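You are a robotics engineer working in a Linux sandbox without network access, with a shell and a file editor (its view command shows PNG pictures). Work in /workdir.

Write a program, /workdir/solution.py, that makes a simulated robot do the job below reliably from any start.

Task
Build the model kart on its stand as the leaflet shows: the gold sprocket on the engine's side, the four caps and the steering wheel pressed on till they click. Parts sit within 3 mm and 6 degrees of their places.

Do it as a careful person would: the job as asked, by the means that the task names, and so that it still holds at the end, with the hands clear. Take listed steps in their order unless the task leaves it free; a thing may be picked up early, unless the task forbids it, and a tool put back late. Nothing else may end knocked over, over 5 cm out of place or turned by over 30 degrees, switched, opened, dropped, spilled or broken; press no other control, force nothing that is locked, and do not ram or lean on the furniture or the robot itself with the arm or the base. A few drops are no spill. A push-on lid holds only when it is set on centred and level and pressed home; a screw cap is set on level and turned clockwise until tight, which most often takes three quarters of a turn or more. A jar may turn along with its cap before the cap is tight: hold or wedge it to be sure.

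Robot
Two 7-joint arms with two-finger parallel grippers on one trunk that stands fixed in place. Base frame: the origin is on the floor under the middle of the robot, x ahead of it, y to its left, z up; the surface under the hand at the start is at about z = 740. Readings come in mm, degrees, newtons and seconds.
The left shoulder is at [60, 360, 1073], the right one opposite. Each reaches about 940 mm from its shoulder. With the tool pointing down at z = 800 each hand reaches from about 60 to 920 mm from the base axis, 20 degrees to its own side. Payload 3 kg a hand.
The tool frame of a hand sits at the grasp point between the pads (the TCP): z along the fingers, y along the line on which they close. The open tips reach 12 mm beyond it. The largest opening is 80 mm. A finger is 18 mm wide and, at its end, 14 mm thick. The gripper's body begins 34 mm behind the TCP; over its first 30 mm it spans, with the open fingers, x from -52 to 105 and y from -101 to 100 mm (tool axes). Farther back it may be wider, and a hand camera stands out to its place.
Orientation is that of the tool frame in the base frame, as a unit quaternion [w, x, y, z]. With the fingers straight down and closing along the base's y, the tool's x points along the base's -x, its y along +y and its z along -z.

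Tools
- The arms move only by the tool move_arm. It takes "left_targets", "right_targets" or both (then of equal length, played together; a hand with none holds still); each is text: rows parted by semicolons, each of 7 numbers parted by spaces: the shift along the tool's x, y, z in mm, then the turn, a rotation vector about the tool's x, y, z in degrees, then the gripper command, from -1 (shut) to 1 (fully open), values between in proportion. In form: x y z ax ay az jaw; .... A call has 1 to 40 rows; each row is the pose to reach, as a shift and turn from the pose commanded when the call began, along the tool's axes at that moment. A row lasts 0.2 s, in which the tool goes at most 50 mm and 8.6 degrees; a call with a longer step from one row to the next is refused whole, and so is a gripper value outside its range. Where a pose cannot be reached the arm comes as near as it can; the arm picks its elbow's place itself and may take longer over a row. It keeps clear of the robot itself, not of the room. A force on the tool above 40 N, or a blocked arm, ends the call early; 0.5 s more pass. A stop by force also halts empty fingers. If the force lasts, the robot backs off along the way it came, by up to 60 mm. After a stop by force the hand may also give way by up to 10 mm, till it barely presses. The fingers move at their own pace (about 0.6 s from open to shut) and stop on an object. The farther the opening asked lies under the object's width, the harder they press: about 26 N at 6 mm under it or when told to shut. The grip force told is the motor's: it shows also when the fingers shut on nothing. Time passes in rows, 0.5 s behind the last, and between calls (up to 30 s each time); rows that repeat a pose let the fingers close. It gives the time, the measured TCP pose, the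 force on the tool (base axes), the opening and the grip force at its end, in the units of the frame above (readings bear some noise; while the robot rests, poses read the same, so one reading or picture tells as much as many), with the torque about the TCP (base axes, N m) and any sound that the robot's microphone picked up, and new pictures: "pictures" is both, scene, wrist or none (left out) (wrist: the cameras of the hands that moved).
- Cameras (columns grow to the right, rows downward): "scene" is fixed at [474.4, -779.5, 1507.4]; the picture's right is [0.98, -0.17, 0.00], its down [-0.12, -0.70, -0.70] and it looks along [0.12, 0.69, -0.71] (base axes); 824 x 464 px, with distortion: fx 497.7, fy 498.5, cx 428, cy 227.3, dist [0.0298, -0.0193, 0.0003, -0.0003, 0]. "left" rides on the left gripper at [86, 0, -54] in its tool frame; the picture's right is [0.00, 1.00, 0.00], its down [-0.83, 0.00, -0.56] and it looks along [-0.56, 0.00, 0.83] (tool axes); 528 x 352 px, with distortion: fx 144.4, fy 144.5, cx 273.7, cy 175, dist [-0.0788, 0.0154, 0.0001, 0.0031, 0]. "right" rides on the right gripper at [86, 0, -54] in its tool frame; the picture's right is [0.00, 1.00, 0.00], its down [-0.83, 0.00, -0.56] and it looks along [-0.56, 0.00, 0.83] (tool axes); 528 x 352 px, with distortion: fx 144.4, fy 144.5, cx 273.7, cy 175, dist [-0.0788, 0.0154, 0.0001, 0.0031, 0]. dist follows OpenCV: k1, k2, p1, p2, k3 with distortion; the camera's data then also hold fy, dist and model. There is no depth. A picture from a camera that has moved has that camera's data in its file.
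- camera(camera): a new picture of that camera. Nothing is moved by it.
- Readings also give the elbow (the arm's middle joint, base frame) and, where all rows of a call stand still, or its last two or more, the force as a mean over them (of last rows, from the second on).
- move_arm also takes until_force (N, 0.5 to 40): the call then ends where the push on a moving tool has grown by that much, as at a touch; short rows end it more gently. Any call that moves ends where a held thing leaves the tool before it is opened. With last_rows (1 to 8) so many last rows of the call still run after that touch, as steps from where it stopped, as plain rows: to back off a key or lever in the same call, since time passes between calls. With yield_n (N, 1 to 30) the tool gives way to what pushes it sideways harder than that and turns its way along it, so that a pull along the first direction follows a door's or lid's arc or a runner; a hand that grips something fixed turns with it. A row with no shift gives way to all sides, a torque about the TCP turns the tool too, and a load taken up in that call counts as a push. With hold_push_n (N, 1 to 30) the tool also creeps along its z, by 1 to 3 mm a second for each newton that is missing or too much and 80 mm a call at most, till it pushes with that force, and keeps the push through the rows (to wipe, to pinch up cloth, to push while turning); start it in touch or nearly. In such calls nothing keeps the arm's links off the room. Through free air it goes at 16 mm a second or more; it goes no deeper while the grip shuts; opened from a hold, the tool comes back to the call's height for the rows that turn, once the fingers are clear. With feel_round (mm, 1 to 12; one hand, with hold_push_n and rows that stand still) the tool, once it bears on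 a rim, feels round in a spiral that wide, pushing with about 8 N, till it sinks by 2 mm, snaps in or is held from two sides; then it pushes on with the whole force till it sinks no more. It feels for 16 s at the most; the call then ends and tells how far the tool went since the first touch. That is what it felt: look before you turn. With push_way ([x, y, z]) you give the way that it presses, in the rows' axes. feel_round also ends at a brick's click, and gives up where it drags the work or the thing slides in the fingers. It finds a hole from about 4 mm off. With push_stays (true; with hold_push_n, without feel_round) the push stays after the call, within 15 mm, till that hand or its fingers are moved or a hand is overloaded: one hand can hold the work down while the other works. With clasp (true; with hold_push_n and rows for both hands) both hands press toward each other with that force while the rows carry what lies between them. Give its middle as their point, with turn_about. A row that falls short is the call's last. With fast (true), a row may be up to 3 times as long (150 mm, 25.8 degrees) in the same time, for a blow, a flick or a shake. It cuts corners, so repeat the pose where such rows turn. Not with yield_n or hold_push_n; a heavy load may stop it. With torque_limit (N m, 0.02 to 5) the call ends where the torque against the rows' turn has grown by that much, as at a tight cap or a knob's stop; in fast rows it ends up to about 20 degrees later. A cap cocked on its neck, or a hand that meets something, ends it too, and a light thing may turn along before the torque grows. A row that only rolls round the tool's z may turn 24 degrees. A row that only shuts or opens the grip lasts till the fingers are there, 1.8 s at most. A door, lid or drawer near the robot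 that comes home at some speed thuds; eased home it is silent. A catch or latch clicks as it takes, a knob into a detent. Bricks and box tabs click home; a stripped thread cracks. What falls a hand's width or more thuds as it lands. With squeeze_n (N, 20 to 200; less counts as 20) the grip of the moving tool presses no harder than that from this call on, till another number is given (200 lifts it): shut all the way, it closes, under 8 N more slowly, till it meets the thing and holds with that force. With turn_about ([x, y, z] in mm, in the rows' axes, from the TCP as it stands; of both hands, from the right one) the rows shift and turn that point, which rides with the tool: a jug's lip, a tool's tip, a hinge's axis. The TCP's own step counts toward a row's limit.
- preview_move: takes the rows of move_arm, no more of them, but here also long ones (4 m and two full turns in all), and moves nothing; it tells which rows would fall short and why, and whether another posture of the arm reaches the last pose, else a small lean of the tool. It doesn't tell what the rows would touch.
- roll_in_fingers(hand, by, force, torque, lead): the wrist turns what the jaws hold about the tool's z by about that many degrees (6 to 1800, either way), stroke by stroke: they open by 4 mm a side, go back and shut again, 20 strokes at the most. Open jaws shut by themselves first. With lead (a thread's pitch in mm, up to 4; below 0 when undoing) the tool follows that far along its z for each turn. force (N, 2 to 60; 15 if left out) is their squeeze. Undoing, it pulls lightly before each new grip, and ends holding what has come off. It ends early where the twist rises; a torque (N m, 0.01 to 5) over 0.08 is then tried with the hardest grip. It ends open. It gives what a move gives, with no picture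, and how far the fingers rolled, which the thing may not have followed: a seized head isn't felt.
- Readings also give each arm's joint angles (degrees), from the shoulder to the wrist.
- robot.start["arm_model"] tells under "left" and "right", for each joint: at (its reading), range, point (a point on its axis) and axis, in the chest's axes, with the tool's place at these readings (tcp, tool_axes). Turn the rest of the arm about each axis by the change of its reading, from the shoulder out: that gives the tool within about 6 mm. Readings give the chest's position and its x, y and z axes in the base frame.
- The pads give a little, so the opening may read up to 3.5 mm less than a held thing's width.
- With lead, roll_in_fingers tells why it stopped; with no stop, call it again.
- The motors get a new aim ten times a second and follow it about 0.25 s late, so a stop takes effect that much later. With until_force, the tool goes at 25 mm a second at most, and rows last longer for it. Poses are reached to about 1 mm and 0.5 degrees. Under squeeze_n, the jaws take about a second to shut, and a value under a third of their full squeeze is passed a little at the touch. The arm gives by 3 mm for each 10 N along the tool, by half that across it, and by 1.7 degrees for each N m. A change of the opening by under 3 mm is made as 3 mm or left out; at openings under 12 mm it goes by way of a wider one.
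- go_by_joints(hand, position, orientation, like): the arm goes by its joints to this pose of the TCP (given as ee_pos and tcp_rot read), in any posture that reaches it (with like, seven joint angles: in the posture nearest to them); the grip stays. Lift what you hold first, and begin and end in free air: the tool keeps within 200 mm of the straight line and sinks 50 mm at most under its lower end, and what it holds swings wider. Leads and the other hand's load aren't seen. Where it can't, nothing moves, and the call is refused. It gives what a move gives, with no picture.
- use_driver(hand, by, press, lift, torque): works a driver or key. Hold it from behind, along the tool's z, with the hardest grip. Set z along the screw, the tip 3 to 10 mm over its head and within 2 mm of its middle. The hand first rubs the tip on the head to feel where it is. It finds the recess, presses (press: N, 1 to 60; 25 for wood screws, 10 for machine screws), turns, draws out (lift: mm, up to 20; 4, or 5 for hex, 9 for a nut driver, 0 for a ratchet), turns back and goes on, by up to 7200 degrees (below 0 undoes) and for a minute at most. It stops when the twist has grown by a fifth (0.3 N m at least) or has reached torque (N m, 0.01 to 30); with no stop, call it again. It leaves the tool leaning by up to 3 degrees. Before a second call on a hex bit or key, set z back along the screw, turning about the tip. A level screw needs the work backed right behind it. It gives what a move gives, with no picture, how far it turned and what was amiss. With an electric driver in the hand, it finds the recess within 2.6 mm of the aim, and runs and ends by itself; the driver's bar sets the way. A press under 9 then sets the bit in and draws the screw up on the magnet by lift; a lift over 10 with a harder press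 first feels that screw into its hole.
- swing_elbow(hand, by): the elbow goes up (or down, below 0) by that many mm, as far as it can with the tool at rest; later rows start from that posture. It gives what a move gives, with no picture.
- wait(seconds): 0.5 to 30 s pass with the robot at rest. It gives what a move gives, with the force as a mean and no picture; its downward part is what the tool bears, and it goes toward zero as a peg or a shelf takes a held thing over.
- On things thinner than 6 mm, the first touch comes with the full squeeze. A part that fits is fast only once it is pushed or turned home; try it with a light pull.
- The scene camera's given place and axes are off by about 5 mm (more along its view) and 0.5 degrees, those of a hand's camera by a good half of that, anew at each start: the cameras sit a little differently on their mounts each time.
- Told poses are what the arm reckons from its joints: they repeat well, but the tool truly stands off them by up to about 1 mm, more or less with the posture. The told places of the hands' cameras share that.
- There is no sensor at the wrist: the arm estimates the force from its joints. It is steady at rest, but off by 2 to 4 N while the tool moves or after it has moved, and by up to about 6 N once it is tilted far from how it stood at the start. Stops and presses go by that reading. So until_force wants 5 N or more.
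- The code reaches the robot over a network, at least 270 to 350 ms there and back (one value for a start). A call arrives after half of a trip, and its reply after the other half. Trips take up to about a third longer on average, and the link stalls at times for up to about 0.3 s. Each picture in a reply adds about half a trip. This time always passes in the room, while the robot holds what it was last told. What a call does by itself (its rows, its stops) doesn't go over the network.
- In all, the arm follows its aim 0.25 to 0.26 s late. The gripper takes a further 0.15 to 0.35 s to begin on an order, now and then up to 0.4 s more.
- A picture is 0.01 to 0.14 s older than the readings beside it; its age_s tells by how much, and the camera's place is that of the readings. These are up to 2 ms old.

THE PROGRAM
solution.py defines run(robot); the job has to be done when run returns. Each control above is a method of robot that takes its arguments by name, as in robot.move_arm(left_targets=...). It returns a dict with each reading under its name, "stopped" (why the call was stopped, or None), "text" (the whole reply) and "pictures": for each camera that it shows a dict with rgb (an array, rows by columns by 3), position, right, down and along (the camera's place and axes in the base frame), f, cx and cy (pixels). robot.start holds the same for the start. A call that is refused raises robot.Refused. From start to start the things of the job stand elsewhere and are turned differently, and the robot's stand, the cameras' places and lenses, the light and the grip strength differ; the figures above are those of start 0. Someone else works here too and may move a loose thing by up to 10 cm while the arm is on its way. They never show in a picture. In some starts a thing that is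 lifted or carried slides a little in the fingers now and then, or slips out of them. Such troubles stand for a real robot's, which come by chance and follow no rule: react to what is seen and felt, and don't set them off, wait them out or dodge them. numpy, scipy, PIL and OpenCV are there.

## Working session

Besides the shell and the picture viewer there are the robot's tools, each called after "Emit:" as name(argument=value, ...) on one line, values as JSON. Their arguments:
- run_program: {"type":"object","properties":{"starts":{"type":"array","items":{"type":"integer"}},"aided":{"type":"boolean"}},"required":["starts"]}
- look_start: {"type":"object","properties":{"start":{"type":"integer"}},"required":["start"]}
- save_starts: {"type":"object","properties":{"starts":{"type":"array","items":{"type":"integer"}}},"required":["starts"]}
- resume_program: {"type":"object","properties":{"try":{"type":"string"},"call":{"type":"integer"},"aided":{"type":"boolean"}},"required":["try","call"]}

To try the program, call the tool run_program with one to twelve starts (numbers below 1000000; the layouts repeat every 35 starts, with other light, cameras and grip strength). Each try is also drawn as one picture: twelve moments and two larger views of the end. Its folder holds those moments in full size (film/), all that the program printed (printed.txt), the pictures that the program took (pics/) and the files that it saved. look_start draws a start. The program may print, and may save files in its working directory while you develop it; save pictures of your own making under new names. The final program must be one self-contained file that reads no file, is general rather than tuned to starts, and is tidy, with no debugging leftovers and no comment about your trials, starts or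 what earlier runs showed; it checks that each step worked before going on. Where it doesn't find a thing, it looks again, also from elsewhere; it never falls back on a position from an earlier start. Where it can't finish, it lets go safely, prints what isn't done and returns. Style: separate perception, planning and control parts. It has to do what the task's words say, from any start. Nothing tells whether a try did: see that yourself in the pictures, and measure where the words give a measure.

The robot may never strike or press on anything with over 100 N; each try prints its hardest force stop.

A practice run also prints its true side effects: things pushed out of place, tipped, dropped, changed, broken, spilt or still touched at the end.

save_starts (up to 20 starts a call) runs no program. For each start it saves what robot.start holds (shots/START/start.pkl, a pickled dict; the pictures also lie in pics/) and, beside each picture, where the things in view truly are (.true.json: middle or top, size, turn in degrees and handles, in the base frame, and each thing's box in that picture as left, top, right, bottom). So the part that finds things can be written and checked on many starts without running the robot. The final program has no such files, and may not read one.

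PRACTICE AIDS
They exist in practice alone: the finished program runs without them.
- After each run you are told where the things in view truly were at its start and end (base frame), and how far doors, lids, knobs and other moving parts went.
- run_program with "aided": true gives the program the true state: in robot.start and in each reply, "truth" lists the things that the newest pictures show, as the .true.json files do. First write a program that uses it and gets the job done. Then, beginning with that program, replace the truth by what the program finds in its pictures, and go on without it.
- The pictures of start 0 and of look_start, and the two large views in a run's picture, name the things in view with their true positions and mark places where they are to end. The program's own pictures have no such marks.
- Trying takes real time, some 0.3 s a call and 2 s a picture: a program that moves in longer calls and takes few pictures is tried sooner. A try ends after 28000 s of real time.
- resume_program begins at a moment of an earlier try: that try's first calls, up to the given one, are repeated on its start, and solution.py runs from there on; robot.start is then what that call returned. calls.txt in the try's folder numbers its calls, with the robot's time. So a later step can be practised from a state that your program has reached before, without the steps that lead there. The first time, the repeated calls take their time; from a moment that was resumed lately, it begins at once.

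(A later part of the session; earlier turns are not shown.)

```bash
cd /workdir && cat src/50_world.py src/66_planner.py
```

```text
# ======================================================================================
# Perception: what lies where
# ======================================================================================

SURE_SCORE, GOOD_SCORE = 0.7, 1.05


def find_leaflet(gallery, ground):
    """The pose of the leaflet behind the board, or None."""
    face = [(0.51 * z, y, z) for z in (8, 25, 45) for y in np.linspace(-203, 203, 9)]
    beside = [(-8, y, 0) for y in np.linspace(-200, 200, 9)] + [(0.51 * z, y, z) for z in (8, 25, 45) for y in (-220, 220)]
    signs = np.r_[np.ones(len(face)) / len(face), -np.ones(len(beside)) / len(beside)]
    best = np.array([*ground.pose[:2, 3] + [BOARD_HALF[1] + 70, 0], 0.0])
    for reach, counts in (((70, 360, 12), (15, 37, 7)), ((10, 20, 4), (9, 9, 9))):
        tried = best + list(itertools.product(*map(np.linspace, -np.array(reach), reach, counts)))
        poses = turns_about(np.outer(tried[:, 2], UP), shifts=np.c_[tried[:, :2], np.full(len(tried), ground.table)])
        points = carry(poses, face + beside).reshape(-1, 3)
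        scores = gallery.votes_at(points, gallery.nearest(points, 3), PAPER).reshape(len(poses), -1) @ signs
        best = tried[np.argmax(scores)]
    return poses[np.argmax(scores)] if scores.max() > 0.3 else None


def place_in_hand(kind, in_hand, view):
    """Two sightings of a held part: about where it was gripped, and the best one if it has slid or pivoted since."""
    tool = view.tool
    pose, pad = tool @ in_hand, carry(tool, PAD_MIDDLE * UP)
    across = unit(np.cross(tool[:3, 1], UP))
    axes = np.c_[across, tool[:3, 1], np.cross(across, tool[:3, 1])]
    moves = np.array(list(itertools.product(range(-12, 13, 2), [0], range(-30, 5, 2), range(-18, 19, 6))), float)
    slid = turns_about(np.outer(moves[:, 3], axes[:, 1]), pad, moves[:, :3] @ axes.T) @ pose
    scores = Gallery([view]).likeness(looks_of(kind), slid, np.zeros((len(slid), 1), int)) - 0.003 * np.abs(moves).sum(1)
    found = [sighting_near(kind, Prior(start, (0.6, 0.3, 1.2, 0.7, 3, 0.7), axes), [view], point=carry(inverse(start), pad))
             for start in (pose, shift(z=-4) @ pose, *distinct(kind, slid, scores, 5, 4, 8))]
    gaps = np.array([gap_between(one.pose, pose, carry(inverse(pose), pad)) for one in found[1:]])
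    far = [one for one, gap in zip(found[1:], gaps) if gap[0] > 3 or gap[1] > 7]
    near = max((one for one in found if one not in far), key=lambda one: one.score + 0.07 * (one is found[0]))
    return near, max([near, *(one for one in far if one.centre[2] < near.centre[2] + 1)], key=lambda one: one.score)


class World:
    """The chassis, the things round it, and the parts that are still loose or already fitted."""

    def __init__(self):
        self.cameras = {}
        self.chassis = self.ground = self.leaflet = None
        self.loose, self.fitted = [], []

    def bodies(self, *without):
        """All that is known to be there, but for some loose parts or the parts at some places."""
        fixed = [(CHASSIS.shape, self.chassis), (HOLDERS, self.ground.pose)]
        fixed += [(LEAFLET.shape, self.leaflet)] if self.leaflet is not None else []
        left_out = set(map(id, without))
        return (fixed + [(kind.shape, self.chassis @ place) for kind, place in self.fitted if id(place) not in left_out]
                + [part.body for part in self.loose if id(part) not in left_out])

    def gallery(self, views, without=None, see_through=False):
        return Gallery(views, [body for body in self.bodies(without) if body[0] is not HOLDERS], see_through)

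    def set_up(self, shots, middle, mounts):
        """Calibrates the cameras and finds the chassis and the leaflet; gives the views, or None."""
        views = {}
        for hand, taken in shots.items():
            self.cameras[hand] = camera = Camera([picture for picture, _ in taken], mounts[hand])
            views[hand] = [View(camera, picture, opening) for picture, opening in taken]
            calibrate(views[hand])
        every = [view for group in views.values() for view in group]
        level = Ground(shift(*middle + DECK_OVER_MAT * UP))
        cells = ground_cells(level, middle[:2], (150, 150), 6)
        found = Search(Gallery(every), level, CHASSIS, upright=True).best(cells)
        if found is None or found.score < SURE_SCORE:
            return None
        for group in views.values():
            calibrate(group, found.pose)
        near = sorted(every, key=lambda view: np.linalg.norm(view.eye - found.centre))[:10]
        self.chassis = Fit(CHASSIS.shape, Prior(found.pose, (2, 2, 2, 1, 1, 1)), near, reaches=(2, 1.5), most=400).pose
        self.ground = Ground(self.chassis)
        self.leaflet = find_leaflet(Gallery(every), self.ground)
        return every

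    def missing(self, kind):
        return sum(other is kind for other, _ in self.open_places()) - sum(part.kind is kind for part in self.loose)

    def take_stock(self, views):
        """Looks all over the table, and then on the kart, for the parts that are not accounted for."""
        gallery = self.gallery(views)
        cells = ground_cells(self.ground, self.ground.pose[:2, 3], (330, 640))
        for kind in SEARCH_ORDER:
            for _ in range(self.missing(kind)):
                found = Search(gallery, self.ground, kind).best(cells)
                if found is not None and found.score > SURE_SCORE:
                    self.loose.append(found)
                    gallery.claim(*found.body)
        for kind in SEARCH_ORDER:
            if self.missing(kind):
                near = sorted(views, key=lambda view: np.linalg.norm(view.eye - self.chassis[:3, 3]))[:10]
                found = self.search_on_top(Sighting(kind, self.chassis, 0), near, 150)
                self.loose += [] if found is None else [found]

    def search(self, part, views, reach):
        """Looks for a loose part round the spot where it was last seen; None if it isn't there."""
        if not views:
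            return None
        centre = part.kind.shape.centre
        flips = turns_about([angle * axis for axis in np.eye(3) for angle in (90, 180, 270)], centre)
        cells = ground_cells(self.ground, part.centre[:2], (reach + 0.5 * part.kind.shape.radius,) * 2, 3.0)
        found = Search(self.gallery(views, part), self.ground, part.kind).best(cells, [part.pose, *(part.pose @ flips)])
        return found if found is not None and found.score > SURE_SCORE else None

    def confirm(self, part, pose, views, last):
        """The part's pose with the help of one more view; None if that shows it no longer there."""
        shape = part.kind.shape
        others = nearby(self.bodies(part), part.centre, shape.radius + 80)
        alone = Fit(shape, Prior(pose, (1, 1, 1, 2, 2, 2)), [last], others)
        flat = abs(pose[2, :3] @ looks_of(part.kind).rests[:, 2, :3].T).max() > 0.9999
        fit = Fit(shape, Prior(pose, (1, 1, 0.5, 0.2, 0.2, 2) if flat else (1, 1, 1, 2, 2, 2)), [*views, last], others, (2, 1.5), most=300)
        note("confirm", tell(inverse(pose) @ alone.pose), round(alone.agreement, 2), tell(inverse(pose) @ fit.pose), round(fit.agreement, 2), show(Sighting(part.kind, fit.pose, 0)))  #dev
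        return fit.pose if alone.agreement > 0.5 * fit.agreement and gap_between(alone.pose, pose, shape.centre)[0] < 3 else None

    def follow_chassis(self, views, others=()):
        """The chassis as these views show it; if it has moved, so has all that lies on its board."""
        others = [*others, *((kind.shape, self.chassis @ place) for kind, place in self.fitted)]
        fit = Fit(CHASSIS.shape, Prior(self.chassis, (2, 2, 0.8, 0.25, 0.25, 0.6)), views, others, (6, 4, 2.5, 1.5), most=1200)
        note("chassis", tell(inverse(self.chassis) @ fit.pose), round(fit.agreement, 2), round(fit.length))  #dev
        if gap_between(fit.pose, self.chassis)[0] > 2.5 and fit.agreement > 0.4:
            slid = shift(z=self.chassis[2, 3] - fit.pose[2, 3]) @ Ground(fit.pose).pose @ inverse(Ground(self.chassis).pose)
            for part in self.loose:
                if self.ground.beyond_edge(part.centre) < 0:
                    part.pose = slid @ part.pose
            self.chassis = slid @ self.chassis
            self.ground = Ground(self.chassis)
        return fit.pose

    def open_places(self):
        """The kinds and places that are still to be filled, in their order."""
        return [(kind, place) for kind in BUILD_ORDER for place in kind.places
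                if not any(place is taken for _, taken in self.fitted)]

    def search_on_top(self, part, views, reach):
        """Looks for a part that may lie on the kart or on other things."""
        if not views:
            return None
        terrain = Terrain(self.ground, self.bodies(part), part.centre, (reach + 120,) * 2, 2.0, (0,))
        cells = ground_cells(terrain, part.centre[:2], (reach + 0.5 * part.kind.shape.radius,) * 2, 3.0)
        found = Search(self.gallery(views, part, True), terrain, part.kind).best(cells, [part.pose])
        return found if found is not None and found.score > SURE_SCORE else None

    def fallen(self, kind, pose):
        """A guess at how a part lies that fell from a pose."""
        corners = carry(pose, kind.shape.corners)
        return Sighting(kind, shift(z=-self.ground.clearance(corners).min()) @ pose, 0)

    def inspect(self, kind, goal, views, without):
        """How a part sits that was left at its goal: on its pegs, or hanging on top of one or both."""
        others = nearby(self.bodies(without), goal[:3, 3], kind.shape.radius + 80)
        cocked = turns_about(np.vstack([np.eye(3)[:2], -np.eye(3)[:2]]) * 220 / (kind.shape.radius - 5), goal[:3, 3], 4 * UP)
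        starts = [goal, shift(z=kind.depth) @ goal, *(cocked @ goal if kind.shape.radius > 20 else ())]
        sightings = [sighting_near(kind, Prior(start, (0.7, 0.7, 2, 4, 4, 3)), views, others, np.zeros(3)) for start in starts]
        found = max(sightings, key=lambda one: one.score + 0.07 * (one is sightings[0]))
        note("inspect", kind.name, len(views), tell(inverse(goal) @ found.pose), round(found.score, 2), found.is_at(goal), show(found))  #dev
        return found

    def ready_places(self):
        """The open places that wait for no other part."""
        waiting = self.open_places()
        return [(kind, place) for kind, place in waiting if not any(other is kind.sits_on for other, _ in waiting)]

    def removable(self):
        """The kinds and places of the fitted parts that nothing holds down."""
        return [(kind, place) for kind, place in self.fitted
                if not kind.clicks and not any(other.sits_on is kind for other, _ in self.fitted)]

    def take_off(self, place, found):
        """Notes that the part which was fitted at a place is loose again."""
        self.fitted = [(kind, taken) for kind, taken in self.fitted if taken is not place]
        self.loose.append(found)


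# ======================================================================================
# Planning: carrying a part from where it lies to where it belongs
# ======================================================================================

WRIST_RADIUS, HEADROOM, EASY_COST = 66.0, 18.0, 4.5
ROOMY, SNUG = (14, 8, 22, 5, 30), (7, 4, 11, 16)
MEETING_POINT, HAND_OVER_COST = np.array([500.0, 0, 980]), 4.0


class Stop:
    """One end of a carry: the hand, its pose and opening, and the part's pose."""

    def __init__(self, hand, tool, opening, pose):
        self.hand, self.tool, self.opening, self.pose = hand, tool, opening, pose

    @classmethod
    def among(cls, hand, stations, rows, costs):
        """The cheapest of some stations."""
        row = rows[np.argmin(costs)]
        return cls(hand, stations.tools[row], stations.openings[row], stations.poses[row])


class Carry:
    """Taking a part at one stop and leaving it at another.

    final: that is its place on the kart. onward: the carry of the other hand, which takes it over there.
    """

    def __init__(self, pick, put, width, cost=0.0, final=False, onward=None):
        self.pick, self.put, self.width = pick, put, width
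        self.cost, self.final, self.onward = cost, final, onward


def cheapest(carries):
    return min((one for one in carries if one is not None), key=lambda one: one.cost, default=None)


class Planner:
    """Plans for the world as it is, with one loose part taken to be free to move."""

    def __init__(self, world, kinematics, part=None, shunned=(), bodies=None):
        """shunned: tool poses that have not worked. bodies: what is taken to be in the way, if not all the rest."""
        self.world, self.kinematics, self.part, self.shunned = world, kinematics, part, shunned
        self.bodies = bodies or world.bodies(part)
        self.room = self._room(self.bodies)

    def _room(self, bodies):
        return Terrain(self.world.ground, bodies, self.world.ground.pose[:2, 3], (500, 760), 4.0, (12,))

    def free_space(self):
        """For each cell of the room, how far it is from things and from the kart as it will be."""
        room = self._room(self.bodies + [(kind.shape, self.world.chassis @ place) for kind, place in self.world.open_places()])
        return ndimage.distance_transform_edt(room.layers[0] < self.world.ground.mat + 5.5).ravel() * room.step

    def stations(self, grips, allowed, pose, leeway=(), spares=ROOMY):
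        shape = grips.kind.shape
        half = round(130 + 0.5 * shape.radius)
        bare = Terrain(self.world.ground, self.bodies, carry(pose, shape.centre), (half, half))
        return Stations(grips, allowed, pose, bare, leeway, spares, self.kinematics.values())

    def effort(self, hand, tools):
        """How awkward tool poses are for an arm; infinite where it can't get there."""
        arm, costs = self.kinematics[hand], np.full(len(tools), np.inf)
        rows = np.flatnonzero(arm.may_reach(tools))
        if len(rows):
            joints, awkward = arm.solve(tools[rows])
            wrists = arm.wrists(joints)
            clear = wrists[:, 2] - WRIST_RADIUS > self.room.layers[0].ravel()[self.room.cells(wrists)]
            across = np.maximum(0, -SIDE[hand] * tools[rows, 1, 3] - 100) / 250
            costs[rows] = np.where(clear, 1.5 * awkward + across, np.inf)
        return costs

    def _costs(self, hand, stations, numbers):
        """The usable rows of these grips with their costs for an arm, which also has to lift its hand there."""
        rows, costs = stations.checked(numbers)
        costs = costs + self.effort(hand, stations.tools[rows])
        rows, costs = rows[np.isfinite(costs)], costs[np.isfinite(costs)]
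        for tool in self.shunned if len(rows) else ():
            apart = inverse(tool) @ stations.tools[rows]
            costs += 2 * np.exp(-(apart[:, :3, 3] ** 2).sum(1) / 8 ** 2 - (rotvec(apart) ** 2).sum(1) / 25 ** 2)
        return rows, costs + 0.3 * self.effort(hand, shift(z=60) @ stations.tools[rows])

    def transfer(self, grips, source, target, final):
        """The best carry between two sets of stations, or None."""
        rough = grips.costs + source.rough + target.rough
        order, best = np.argsort(rough)[:min(np.isfinite(rough).sum(), 3000)], None
        size = 200 // min(24, len(grips.kind.symmetries)) + 10
        for first in range(0, len(order), size):
            numbers = order[first:first + size]
            if best is not None and best.cost < rough[numbers[0]] + 0.6:
                break
            for hand in HANDS:
                ends = [(stations, *self._costs(hand, stations, numbers)) for stations in (source, target)]
                total = grips.costs + sum(stations.by_grip(rows, costs) for stations, rows, costs in ends)
                grip = np.argmin(total)
                if np.isfinite(total[grip]):
                    stops = [Stop.among(hand, stations, rows, np.where(stations.grips[rows] == grip, costs, np.inf))
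                             for stations, rows, costs in ends]
                    best = cheapest([best, Carry(*stops, grips.widths[grip], total[grip], final)])
        return best

    def direct(self, pose, goal):
        """The best carry of the part from a pose right to its place."""
        kind, grips = self.part.kind, grips_of(self.part.kind)
        allowed = grips.square & from_above(grips, twins_of(kind, pose)[0]).any(0)
        target = self.stations(grips, allowed, goal, [] if kind.long_way is None else [6 * kind.long_way], SNUG)
        return self.transfer(grips, self.stations(grips, np.isfinite(target.rough), pose), target, True)

    def release(self, hand, hold, pose, leeway=()):
        """The stop at which a hand can leave what it holds at a pose, or None."""
        stations = self.stations(hold, True, pose, leeway, SNUG)
        rows, costs = self._costs(hand, stations, [0])
        return Stop.among(hand, stations, rows, costs) if np.isfinite(costs).any() else None

    def free_poses(self, kind, rest, count):
        """Poses for a part in a given rest on free spots of the mat, roomy ones near the chassis first."""
        ground = self.world.ground
        cells = ground_cells(ground, ground.pose[:2, 3], BOARD_HALF[::-1], 15)
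        yaws = turns_about(np.outer(np.arange(0, 360, 30), UP)) @ shift(*-carry(rest, kind.shape.centre)[:2]) @ rest
        poses = np.tile(yaws, (len(cells), 1, 1, 1))
        poses[..., :3, 3] += cells[:, None]
        poses = poses.reshape(-1, 4, 4)
        points = carry(poses, thinned(looks_of(kind).hull, 10))
        space = self.free_space[self.room.cells(points)].min(1)
        scores = np.minimum(space, 40) - 0.05 * np.linalg.norm(poses[:, :3, 3] - ground.pose[:3, 3] + [80, 0, 0], axis=1)
        usable = (space > 0) & (ground.beyond_edge(points).max(1) < -12)
        return distinct(kind, poses[usable], scores[usable], count, 60, 50)

    def set_down(self, grips, source, rest, then=None, leeway=()):
        """The best carry to a free spot, or None. then: plans the carry that has to follow from there."""
        found = []
        for number, pose in enumerate(self.free_poses(grips.kind, rest, 12)):
            target = self.stations(grips, np.isfinite(source.rough), pose, leeway)
            if len(found) == 3 or (number > 2 and len(target.grips) == 0):
                break
            first = self.transfer(grips, source, target, False)
            second = then(pose) if first is not None and then is not None else None
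            if first is not None and (then is None or second is not None):
                first.cost += 0 if second is None else second.cost
                found.append(first)
        return cheapest(found)

    def next_carry(self, goal):
        """The next carry that brings the part nearer to its place, or None."""
        kind, pose = self.part.kind, self.part.pose
        best = self.direct(pose, goal)
        if best is not None and best.cost < EASY_COST:
            return best
        grips = grips_of(kind)
        source = self.stations(grips, True, pose)
        detour = self.set_upright(grips, source, goal)
        if kind.long_way is not None and not self.part.upright and (detour is None or detour.cost > 2 * EASY_COST):
            detour = cheapest([detour, self.hand_over(grips, source)])
        if best is not None and (detour is None or best.cost < detour.cost + 1):
            return best
        return detour or self.turn_over(grips, source) or self.tumble(grips, source)

    def out_of_the_way(self):
        """A carry that brings the part to any free spot, or None."""
        grips = grips_of(self.part.kind)
        source = self.stations(grips, True, self.part.pose)
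        return self.set_down(grips, source, looks_of(grips.kind).rests[0]) or self.turn_over(grips, source)

    def set_upright(self, grips, source, goal):
        """As set_down, onto the part's foot; if need be it is left leaning, to rock onto it."""
        looks, then = looks_of(grips.kind), functools.partial(self.direct, goal=goal)
        best = self.set_down(grips, source, looks.rests[0], then)
        if best is None or best.cost > EASY_COST + 2:
            angle = min(25, 0.5 * looks.steadiness(looks.rests[0]))
            best = cheapest([best, self.set_down(grips, source, looks.rests[0], then, angle * np.eye(3)[:2])])
        return best

    def ways_down(self, hand, hold):
        """Stops at which a hand can leave what it holds on the mat: on its foot first, at last just as it is held."""
        shape, rests = hold.kind.shape, looks_of(hold.kind).rests
        as_held = [turn(y=lean) @ DOWN @ inverse(hold.tools[0]) for lean in (0, -30, 30)]
        for rest in [*rests, *(on_level(shape, pose) for pose in as_held)]:
            if from_above(hold, twins_of(hold.kind, rest)[0]).any():
                stops = filter(None, (self.release(hand, hold, pose) for pose in self.free_poses(hold.kind, rest, 16)))
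                yield from sorted(itertools.islice(stops, 6), key=lambda stop: self.effort(hand, stop.tool[None])[0])[:2]

    def hand_over(self, grips, source):
        """The best carry of a long part to where the other hand can take it so as to stand it on its foot, or None."""
        kind, found = grips.kind, []
        uprights = self.free_poses(kind, looks_of(kind).rests[0], 3)
        takes = grips.costs + np.min([self.stations(grips, grips.square, pose).rough for pose in uprights], axis=0)
        spots, leans = (grips.tools[:, :3, 3] - kind.shape.centre) @ kind.long_way, -grips.tools[:, :3, 2] @ kind.long_way
        for end, hand in itertools.product((1, -1), HANDS):
            firsts, seconds = (np.argsort(np.where((side * spots > 20) & (side * leans > 0.4), costs, np.inf))[:30]
                               for side, costs in ((end, grips.costs + source.rough), (-end, takes)))
            rows, costs = self._costs(hand, source, firsts)
            gives = grips.costs + source.by_grip(rows, costs)
            pairs = sorted(itertools.product(firsts, seconds), key=lambda pair: gives[pair[0]] + takes[pair[1]])
            pairs = (pair for pair in pairs[:150] if np.isfinite(gives[pair[0]] + takes[pair[1]]) and hands_fit(grips, *pair))
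            for first, second in itertools.islice(pairs, 4):
                put, taken, cost = self.meeting(grips, hand, first, second, end * kind.long_way)
                pick = Stop.among(hand, source, rows, np.where(source.grips[rows] == first, costs, np.inf))
                found += [Carry(pick, put, grips.widths[first], HAND_OVER_COST + gives[first] + takes[second] + cost,
                                onward=Carry(taken, None, grips.widths[second]))] * int(np.isfinite(cost))
        return cheapest(found)

    def meeting(self, grips, hand, first, second, toward):
        """The stops in the air for two grips, the first by the given hand at the given end of the part; their cost."""
        other, = set(HANDS) - {hand}
        laid = turn(x=-90 * SIDE[hand]) @ levelled(toward) @ shift(*-grips.kind.shape.centre)
        poses = np.array([shift(*MEETING_POINT) @ turn(y=roll) @ laid for roll in range(0, 360, 15)])
        givers, takers = poses @ grips.tools[first], poses @ grips.tools[second]
        costs = self.effort(hand, givers) + self.effort(other, takers) + self.effort(other, takers @ shift(z=-60))
        costs += givers[:, 2, 2] + takers[:, 2, 2] + 2
        best = np.argmin(costs)
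        return (Stop(hand, givers[best], grips.widths[first] + HANDING_SPARE, poses[best]),
                Stop(other, takers[best], grips.widths[second] + HANDING_SPARE, poses[best]), 0.5 * costs[best])

    def turn_over(self, grips, source):
        """As set_down, for a part that can't be stood on its foot from where it is.

        It goes to a spot from where it can, lying as it does; or else onto another of its sides.
        """
        kind, looks = grips.kind, looks_of(grips.kind)
        alike = np.array([(rest @ kind.symmetries)[:, 2, :3].dot(self.part.pose[2, :3]).max() for rest in looks.rests])
        best = self.set_down(grips, source, looks.rests[np.argmax(alike)],
                             lambda pose: self.set_down(grips, self.stations(grips, True, pose), looks.rests[0]))
        for rest in sorted(looks.rests[alike < 0.9], key=lambda rest: tilt_of(kind.nearest_twin(rest, np.eye(4)))):
            if best is None and looks.steadiness(rest) > 10:
                best = self.set_down(grips, source, rest)
        return best

    def tumble(self, grips, source):
        """As set_down, when nothing else helps: the part is let go just over the mat, as upright as can be."""
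        kind = grips.kind
        leans = np.arange(0, tilt_of(kind.nearest_twin(self.part.pose, np.eye(4))) - 25, 15)
        for lean, drop, way in itertools.product(leans, (8, 20), range(0, 360, 45)):
            pose = turn(x=lean) @ turn(z=way)
            if (lean or not way) and (from_above(grips, twins_of(kind, pose)[0]) & np.isfinite(source.rough)).any():
                if best := self.set_down(grips, source, on_level(kind.shape, pose, drop)):
                    return best
        return None


def route(kinematics, room, start, joints, goal, probes):
    """Waypoints that lead up, across and down to the goal, and keep the probes clear of things in the room."""
    last = kinematics.solve([goal])[0][0]
    middle = kinematics.forward((last + joints)[None] / 2)[0][0]
    middle[:3, 3] = (start[:3, 3] + goal[:3, 3]) / 2
    across = np.array([start, middle, goal] if abs(last[6] - joints[6]) > 90 else [start, goal])
    routes = []
    for back in (0, 50, 100):
        way = np.array([across[0], *(shift(-back) @ across), across[-1]] if back else across)
        while room is not None and (lift := room.lift(carry(np.array(in_steps([way[0], *way], 12, 5)), probes))) > -HEADROOM:
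            way[:, 2, 3] = np.maximum(way[:, 2, 3], way[:, 2, 3].min() + lift + HEADROOM + 3)
        routes.append((way[:, 2, 3].min() + 0.5 * back, [*way, goal]))
    return min(routes, key=lambda way: way[0])[1]
```

```bash
cd /workdir && cat src/85_scout.py src/88_handler.py
```

```text
# ======================================================================================
# Control: looking
# ======================================================================================

class Trouble(Exception):
    """The job can't go on."""


class Scout:
    """Takes the cameras to where they are needed and keeps the world up to date."""

    def __init__(self, pilot):
        self.pilot, self.arms, self.world = pilot, pilot.arms, pilot.world

    def view(self, hand):
        return View(self.world.cameras[hand], *self.arms.shoot(hand))

    def _sweep(self, middle):
        shots = {}
        for hand in HANDS:
            self.arms.asked[hand] = FULL_OPENING
            tools = survey_tools(self.arms.kinematics[hand], hand, middle)
            shots[hand] = [self.arms.shoot(hand) for tool in tools if self.pilot.go(hand, tool)]
        return shots

    def first_survey(self):
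        """Finds the chassis, the leaflet and the parts."""
        pictures = list(self.arms.robot.start["pictures"].values())
        for attempt in range(3):
            middle = mat_middle(pictures)
            if middle is not None:
                shots = self._sweep(middle)
                self.arms.align()
                views = self.world.set_up(shots, middle, self.arms.mounts)
                if views is not None:
                    self.world.take_stock(views)
                    return
                pictures = [picture for taken in shots.values() for picture, _ in taken]
            else:
                for hand in HANDS:
                    self.pilot.go(hand, shift(500, (150 + 150 * attempt) * SIDE[hand], 1150) @ DOWN)
                    pictures.append(self.arms.shoot(hand)[0])
        raise Trouble("the chassis wasn't found")

    def survey(self, offset=(0, 0, 0)):
        """Looks at the whole table anew."""
        shots = self._sweep(self.world.chassis[:3, 3] + offset)
        self.world.loose = []
        self.world.take_stock([View(self.world.cameras[hand], *shot) for hand in HANDS for shot in shots[hand]])

    def look_at(self, point, **wishes):
        """Two close views of a point."""
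        hand, tools = close_tools(self.pilot.planner(), point, **wishes)
        if hand is not None:
            self.arms.asked[hand] = FULL_OPENING
            tools.sort(key=lambda tool: gap_between(tool, self.arms.pose(hand))[0])
        return [self.view(hand) for tool in tools if self.pilot.go(hand, tool)]

    def examine(self, part, liked=None):
        """Looks closely at a loose part and notes how it lies; gives the views, or None if it is gone.

        liked: the stop at which it will likely be taken.
        """
        world, views = self.world, []
        for _ in range(2):
            views += self.look_at(part.centre, liked=liked, unlike=part.seen_from, away=70 if part.score else 110)
            part.seen_from = views[-1].tool if views else None
            found = world.search(part, views, 30)
            if found is None or found.score < GOOD_SCORE:
                rivals = [found, world.search(part, views, 130), world.search_on_top(part, views, 100)]
                found = max(filter(None, rivals), key=lambda rival: rival.score, default=None)
            note("examine", part.kind.name, found and (round(found.score, 2), np.round(part.kind.gap(found.pose, part.pose), 1), show(found)))  #dev
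            if found is not None:
                moved = np.linalg.norm(found.centre - part.centre) > 25
                part.pose, part.score = found.pose, found.score
                if moved:
                    views, part.seen_from = [], None
                elif found.score > GOOD_SCORE and found.upright:
                    break
        if found is None:
            world.loose.remove(part)
            return None
        return views

    def check_kart(self):
        """Looks the kart over; a part that is no longer at its place counts as loose again. Tells whether all are."""
        world, views, count = self.world, [], len(self.world.fitted)
        for ahead in (70, -70):
            views += self.look_at(carry(world.chassis, [ahead, 0, 25]), unlike=views[-1].tool if views else None, away=90)
        chassis = world.follow_chassis(views) if views else None
        for kind, place in world.removable() if views else ():
            if found := self.doubt(kind, chassis @ place, views, place):
                world.take_off(place, found)
        return len(world.fitted) == count

    def doubt(self, kind, goal, views, entry):
        """How a part lies if neither these views nor closer ones show it at its goal; else None.

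        entry: the sighting or place under which the world knows the part.
        """
        found = self.world.inspect(kind, goal, views, entry)
        if not found.is_at(goal) and (views := self.look_at(carry(goal, kind.shape.centre))):
            found = self.world.inspect(kind, goal, views, entry)
        return None if found.is_at(goal) else found


# ======================================================================================
# Control: handling one part
# ======================================================================================

FEELING_REACH, FEELING_FORCE = 4, 8
LOWEST_SEAT, HIGHEST_SEAT, WIDEST_MISS, SLIDE_SCORE = -4.0, 5.0, 6.5, 0.2
HELD_PRESSES, TIP_PRESSES = (20, 25, 30), (30,)


class Handler:
    """Takes, carries and leaves one part at a time.

    While it holds one, hand and kind tell which; gripped is its pose in the hand as taken, in_hand as last seen.
    """

    def __init__(self, scout):
        self.scout, self.pilot, self.arms, self.world = scout, scout.pilot, scout.arms, scout.world
        self.hand = self.kind = self.gripped = self.in_hand = None
        self.slides = 0

    @property
    def pose(self):
        """Where the held part is."""
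        return self.arms.pose(self.hand) @ self.in_hand

    @property
    def hold(self):
        return Hold(self.kind, self.in_hand, self.arms.opening(self.hand))

    @property
    def load(self):
        return np.zeros((0, 3)) if self.hand is None else carry(self.in_hand, probes_of(self.kind.shape, 8.0))

    def _above(self, tool, opening, least=25.0):
        """The pose above a tool pose that is clear of everything."""
        probes = np.vstack([hand_probes(opening), self.load])
        lift = self.pilot.planner().room.lift(carry(tool, probes)) + HEADROOM * (self.hand is not None)
        return shift(z=max(least, lift)) @ tool

    def _tool_for(self, pose, height=0.0):
        """The tool pose that holds the part at some height above a pose."""
        return shift(z=height) @ pose @ inverse(self.in_hand)

    def _bring_over(self, stop):
        return self.pilot.go(self.hand, self._above(self._tool_for(stop.pose), stop.opening), self.load)

    def _look_at_hold(self, refine=True):
        """Checks that the part hasn't slid in the fingers; gives the view."""
        view = self.scout.view(self.hand)
        near, best = place_in_hand(self.kind, self.in_hand, view)
        slid = best.score > near.score + SLIDE_SCORE * (1 + self.slides / 2)
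        note("in hand", tell(inverse(view.tool) @ near.pose @ inverse(self.in_hand)), round(near.score, 2), show(near), *(("SLID" if slid else "other", round(best.score, 2), show(best)) if best.score > near.score + 0.1 else ()))  #dev
        if slid or refine:
            self.in_hand = inverse(view.tool) @ (best if slid else near).pose
        if slid:
            self.slides += 1
            raise Slip
        return view

    def _let_go(self, opening):
        """Opens the hand and draws it up; tells which hand that was."""
        hand, self.hand = self.hand, None
        self.arms.set_opening(hand, opening)
        self.arms.glide(hand, shift(z=25) @ self.arms.pose(hand), step=7)
        return hand

    def pick(self, part, plan, views):
        """Takes the part and lifts it; tells whether that worked."""
        arms, stop, hand = self.arms, plan.pick, plan.pick.hand
        arms.asked[hand] = stop.opening
        above = self._above(stop.tool, stop.opening)
        if not self.pilot.go(hand, above):
            return False
        pose = self.world.confirm(part, stop.pose, views, self.scout.view(hand))
        if pose is None:
            return False
        tool = pose @ inverse(stop.pose) @ stop.tool
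        reached = arms.creep(hand, tool)
        if reached and not arms.is_at(hand, tool, 0.9):
            arms.creep(hand, tool)
        note("reach", reached, tell(inverse(tool) @ arms.pose(hand)))  #dev
        if reached and arms.grip(hand, plan.width):
            note("grip", arms.opening(hand), plan.width)  #dev
            self.world.loose.remove(part)
            self.hand, self.kind = hand, part.kind
            self.gripped = self.in_hand = part.kind.as_gripped(inverse(arms.pose(hand)) @ pose, arms.opening(hand))
            self.gripped[1, 3] += (inverse(tool) @ pose - inverse(arms.pose(hand)) @ pose)[1, 3]
            if arms.creep(hand, shift(z=16) @ tool, force=2 * TOUCH):
                arms.glide(hand, self._above(tool, stop.opening, 40), rest=1)
                self._look_at_hold()
                return True
            self.world.loose.append(part)
            self.hand = None
        note("pick failed", arms.opening(hand), plan.width)  #dev
        arms.set_opening(hand, stop.opening)
        arms.glide(hand, above, step=10)
        return False

    def stop_for(self, stop):
        """The planned stop, or a new one if the part doesn't sit in the hand as planned; None if there is none."""
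        distance, angle = gap_between(self._tool_for(stop.pose), stop.tool)
        if distance < 3 and angle < 6:
            return stop
        note("replanning", distance, angle)  #dev
        return self.pilot.planner().release(self.hand, self.hold, stop.pose)

    def set_down(self, stop):
        """Leaves the part on the mat."""
        if self._bring_over(stop):
            self.arms.creep(self.hand, self._tool_for(stop.pose, 4))
            self.arms.creep(self.hand, self._tool_for(stop.pose, -2), step=1)
            self.world.loose.append(self.world.fallen(self.kind, self.pose))
            self._let_go(stop.opening)

    def _lay_aside(self):
        """Leaves the part on any free spot, upright if that can be."""
        for stop in self.pilot.planner().ways_down(self.hand, self.hold):
            self.set_down(stop)
            if self.hand is None:
                return
        raise Trouble(f"there is no place to put the {self.kind.name} down")

    def hand_over(self, plan):
        """Passes the part to the other hand in the air."""
        arms, giver, taker = self.arms, plan.put, plan.onward.pick
        if not self.pilot.go(giver.hand, self._tool_for(giver.pose), self.load):
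            return
        self._look_at_hold()
        tool = self.pose @ inverse(taker.pose) @ taker.tool
        arms.asked[taker.hand] = taker.opening
        leaving = taker
        try:
            if (self.pilot.go(taker.hand, tool @ shift(z=-60), alone=False) and arms.creep(taker.hand, tool)
                    and arms.grip(taker.hand, plan.onward.width)):
                self.hand, self.in_hand, leaving = taker.hand, inverse(tool) @ self.pose, giver
        finally:
            note("hand over", leaving is giver, arms.opening(taker.hand), plan.onward.width, tell(inverse(tool) @ arms.pose(taker.hand)))  #dev
            arms.set_opening(leaving.hand, leaving.opening)
            arms.glide(leaving.hand, arms.pose(leaving.hand) @ shift(z=-70), step=14)
            self.pilot.park(leaving.hand)
        self._look_at_hold()

    def insert(self, stop):
        """Puts the part on its pegs and lets go; tells whether it is home. If it won't go on, it stays in the hand."""
        arms, kind, clicks = self.arms, self.kind, self.arms.clicks
        goal = self._put_on(inverse(self.world.chassis) @ stop.pose) if self._bring_over(stop) else None
        if goal is None:
            return False
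        if kind.clicks:
            with contextlib.suppress(Slip):
                self._press(self.hand, HELD_PRESSES, clicks)
        hand, left = self._let_go(stop.opening), Sighting(kind, goal, 0)
        self.world.loose.append(left)
        self.slides = 0
        if kind.clicks:
            if arms.clicks == clicks:
                self._press_with_tips(hand, kind, goal, clicks)
            found = None if arms.clicks > clicks else left
        else:
            found = self.scout.doubt(kind, goal, [self.scout.view(hand)], left)
        self.world.loose.remove(left)
        self.world.loose += [] if found is None else [found]
        return found is None

    def _put_on(self, spot):
        """Brings the part down onto a spot of the chassis; gives its pose there, or None if it won't go on."""
        self._look_at_hold(refine=False)
        for _ in range(2):
            goal = self._aim(spot)
            if goal is None or self._lower(goal):
                return goal
        return None

    def _aim(self, spot):
        """Holds the part just over its pegs; gives its goal as it shows from there, or None if something is in the way."""
        goal, height = self.world.chassis @ spot, self.kind.depth + 4
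        for _ in range(3):
            self.arms.creep(self.hand, self._tool_for(goal, height), force=1.5 * TOUCH)
            hindered = (self.pose - goal)[2, 3] > height + 3
            view = self._look_at_hold()
            if hindered:
                note("hindered", tell(inverse(goal) @ self.pose))  #dev
                return None
            goal = self.world.follow_chassis([view], [(self.kind.shape, self.pose)]) @ spot
            note("aim", tell(inverse(goal) @ self.pose))  #dev
            if np.linalg.norm((self.pose - goal)[:2, 3]) < 2.5:
                break
        tool = self.arms.pose(self.hand)
        reckoned, seen = (tool @ self.gripped - self.world.chassis @ spot)[2, 3], (self.pose - goal)[2, 3]
        self.in_hand = inverse(tool) @ shift(z=(reckoned - seen) / 2) @ self.pose
        return goal

    def _lower(self, goal):
        """Brings the part down, feeling for the pegs if it comes to rest on them; lifts it again unless it went on."""
        arms, hand, depth = self.arms, self.hand, self.kind.depth
        ready, seated = self._tool_for(goal, depth + 2), min(depth / 2, HIGHEST_SEAT)
        if arms.creep(hand, ready) and not arms.is_at(hand, ready, 0.8):
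            arms.creep(hand, ready)
        before, (aside, height) = np.inf, self._sink(ready, goal)
        while seated < height < min(depth + 3, before - 1.5) and aside < WIDEST_MISS:
            arms.push_down(hand, FEELING_FORCE, 3, feel_round=FEELING_REACH)
            before, (aside, height) = height, self._sink(arms.pose(hand), goal)
        if LOWEST_SEAT < height < seated and aside < WIDEST_MISS:
            return True
        arms.creep(hand, shift(z=max(depth + 4 - height, 3)) @ arms.pose(hand), force=2 * TOUCH)
        return False

    def _sink(self, tool, goal):
        """Goes down from a tool pose till the part bears on something; gives how far it is beside and above its goal."""
        self.arms.creep(self.hand, shift(z=LOWEST_SEAT - 2 - (tool @ self.in_hand - goal)[2, 3]) @ tool, step=1)
        miss = (self.pose - goal)[:3, 3]
        note("down", np.round(miss @ self.world.chassis[:3, :3], 1))  #dev
        return np.linalg.norm(miss[:2]), miss[2]

    def _press(self, hand, forces, clicks):
        """Pushes down ever harder till there is a new click, and eases off."""
        for force in forces:
            if self.arms.clicks == clicks:
                self.arms.push_down(hand, force, 12)
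        self.arms.push_down(hand, 4, 5)

    def _press_with_tips(self, hand, kind, goal, clicks):
        arms = self.arms
        tool = tips_on([*goal[:2, 3], tops(kind.shape, goal, goal[None, :2, 3])[0]], arms.pose(hand))
        arms.glide(hand, shift(z=20) @ arms.pose(hand), step=10)
        arms.set_opening(hand, 0)
        arms.creep(hand, shift(z=12) @ tool)
        arms.creep(hand, shift(z=-4) @ tool, step=1)
        if (arms.pose(hand) - tool)[2, 3] < HIGHEST_SEAT + 1:
            self._press(hand, TIP_PRESSES, clicks)
        arms.glide(hand, shift(z=30) @ tool, step=7)

    def empty_hand(self):
        """Puts down what is still in the fingers, or notes where it fell."""
        while self.hand is not None:
            with contextlib.suppress(Slip):
                tool, opening = self.arms.pose(self.hand), self.arms.opening(self.hand)
                if opening > 2:
                    self.arms.creep(self.hand, self._above(tool, opening, 5), force=2 * TOUCH)
                    self._lay_aside()
                else:
                    note("fell", show(Sighting(self.kind, self.pose, 0)))  #dev
                    self.world.loose.append(self.world.fallen(self.kind, self.pose))
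                    self._let_go(0)
```

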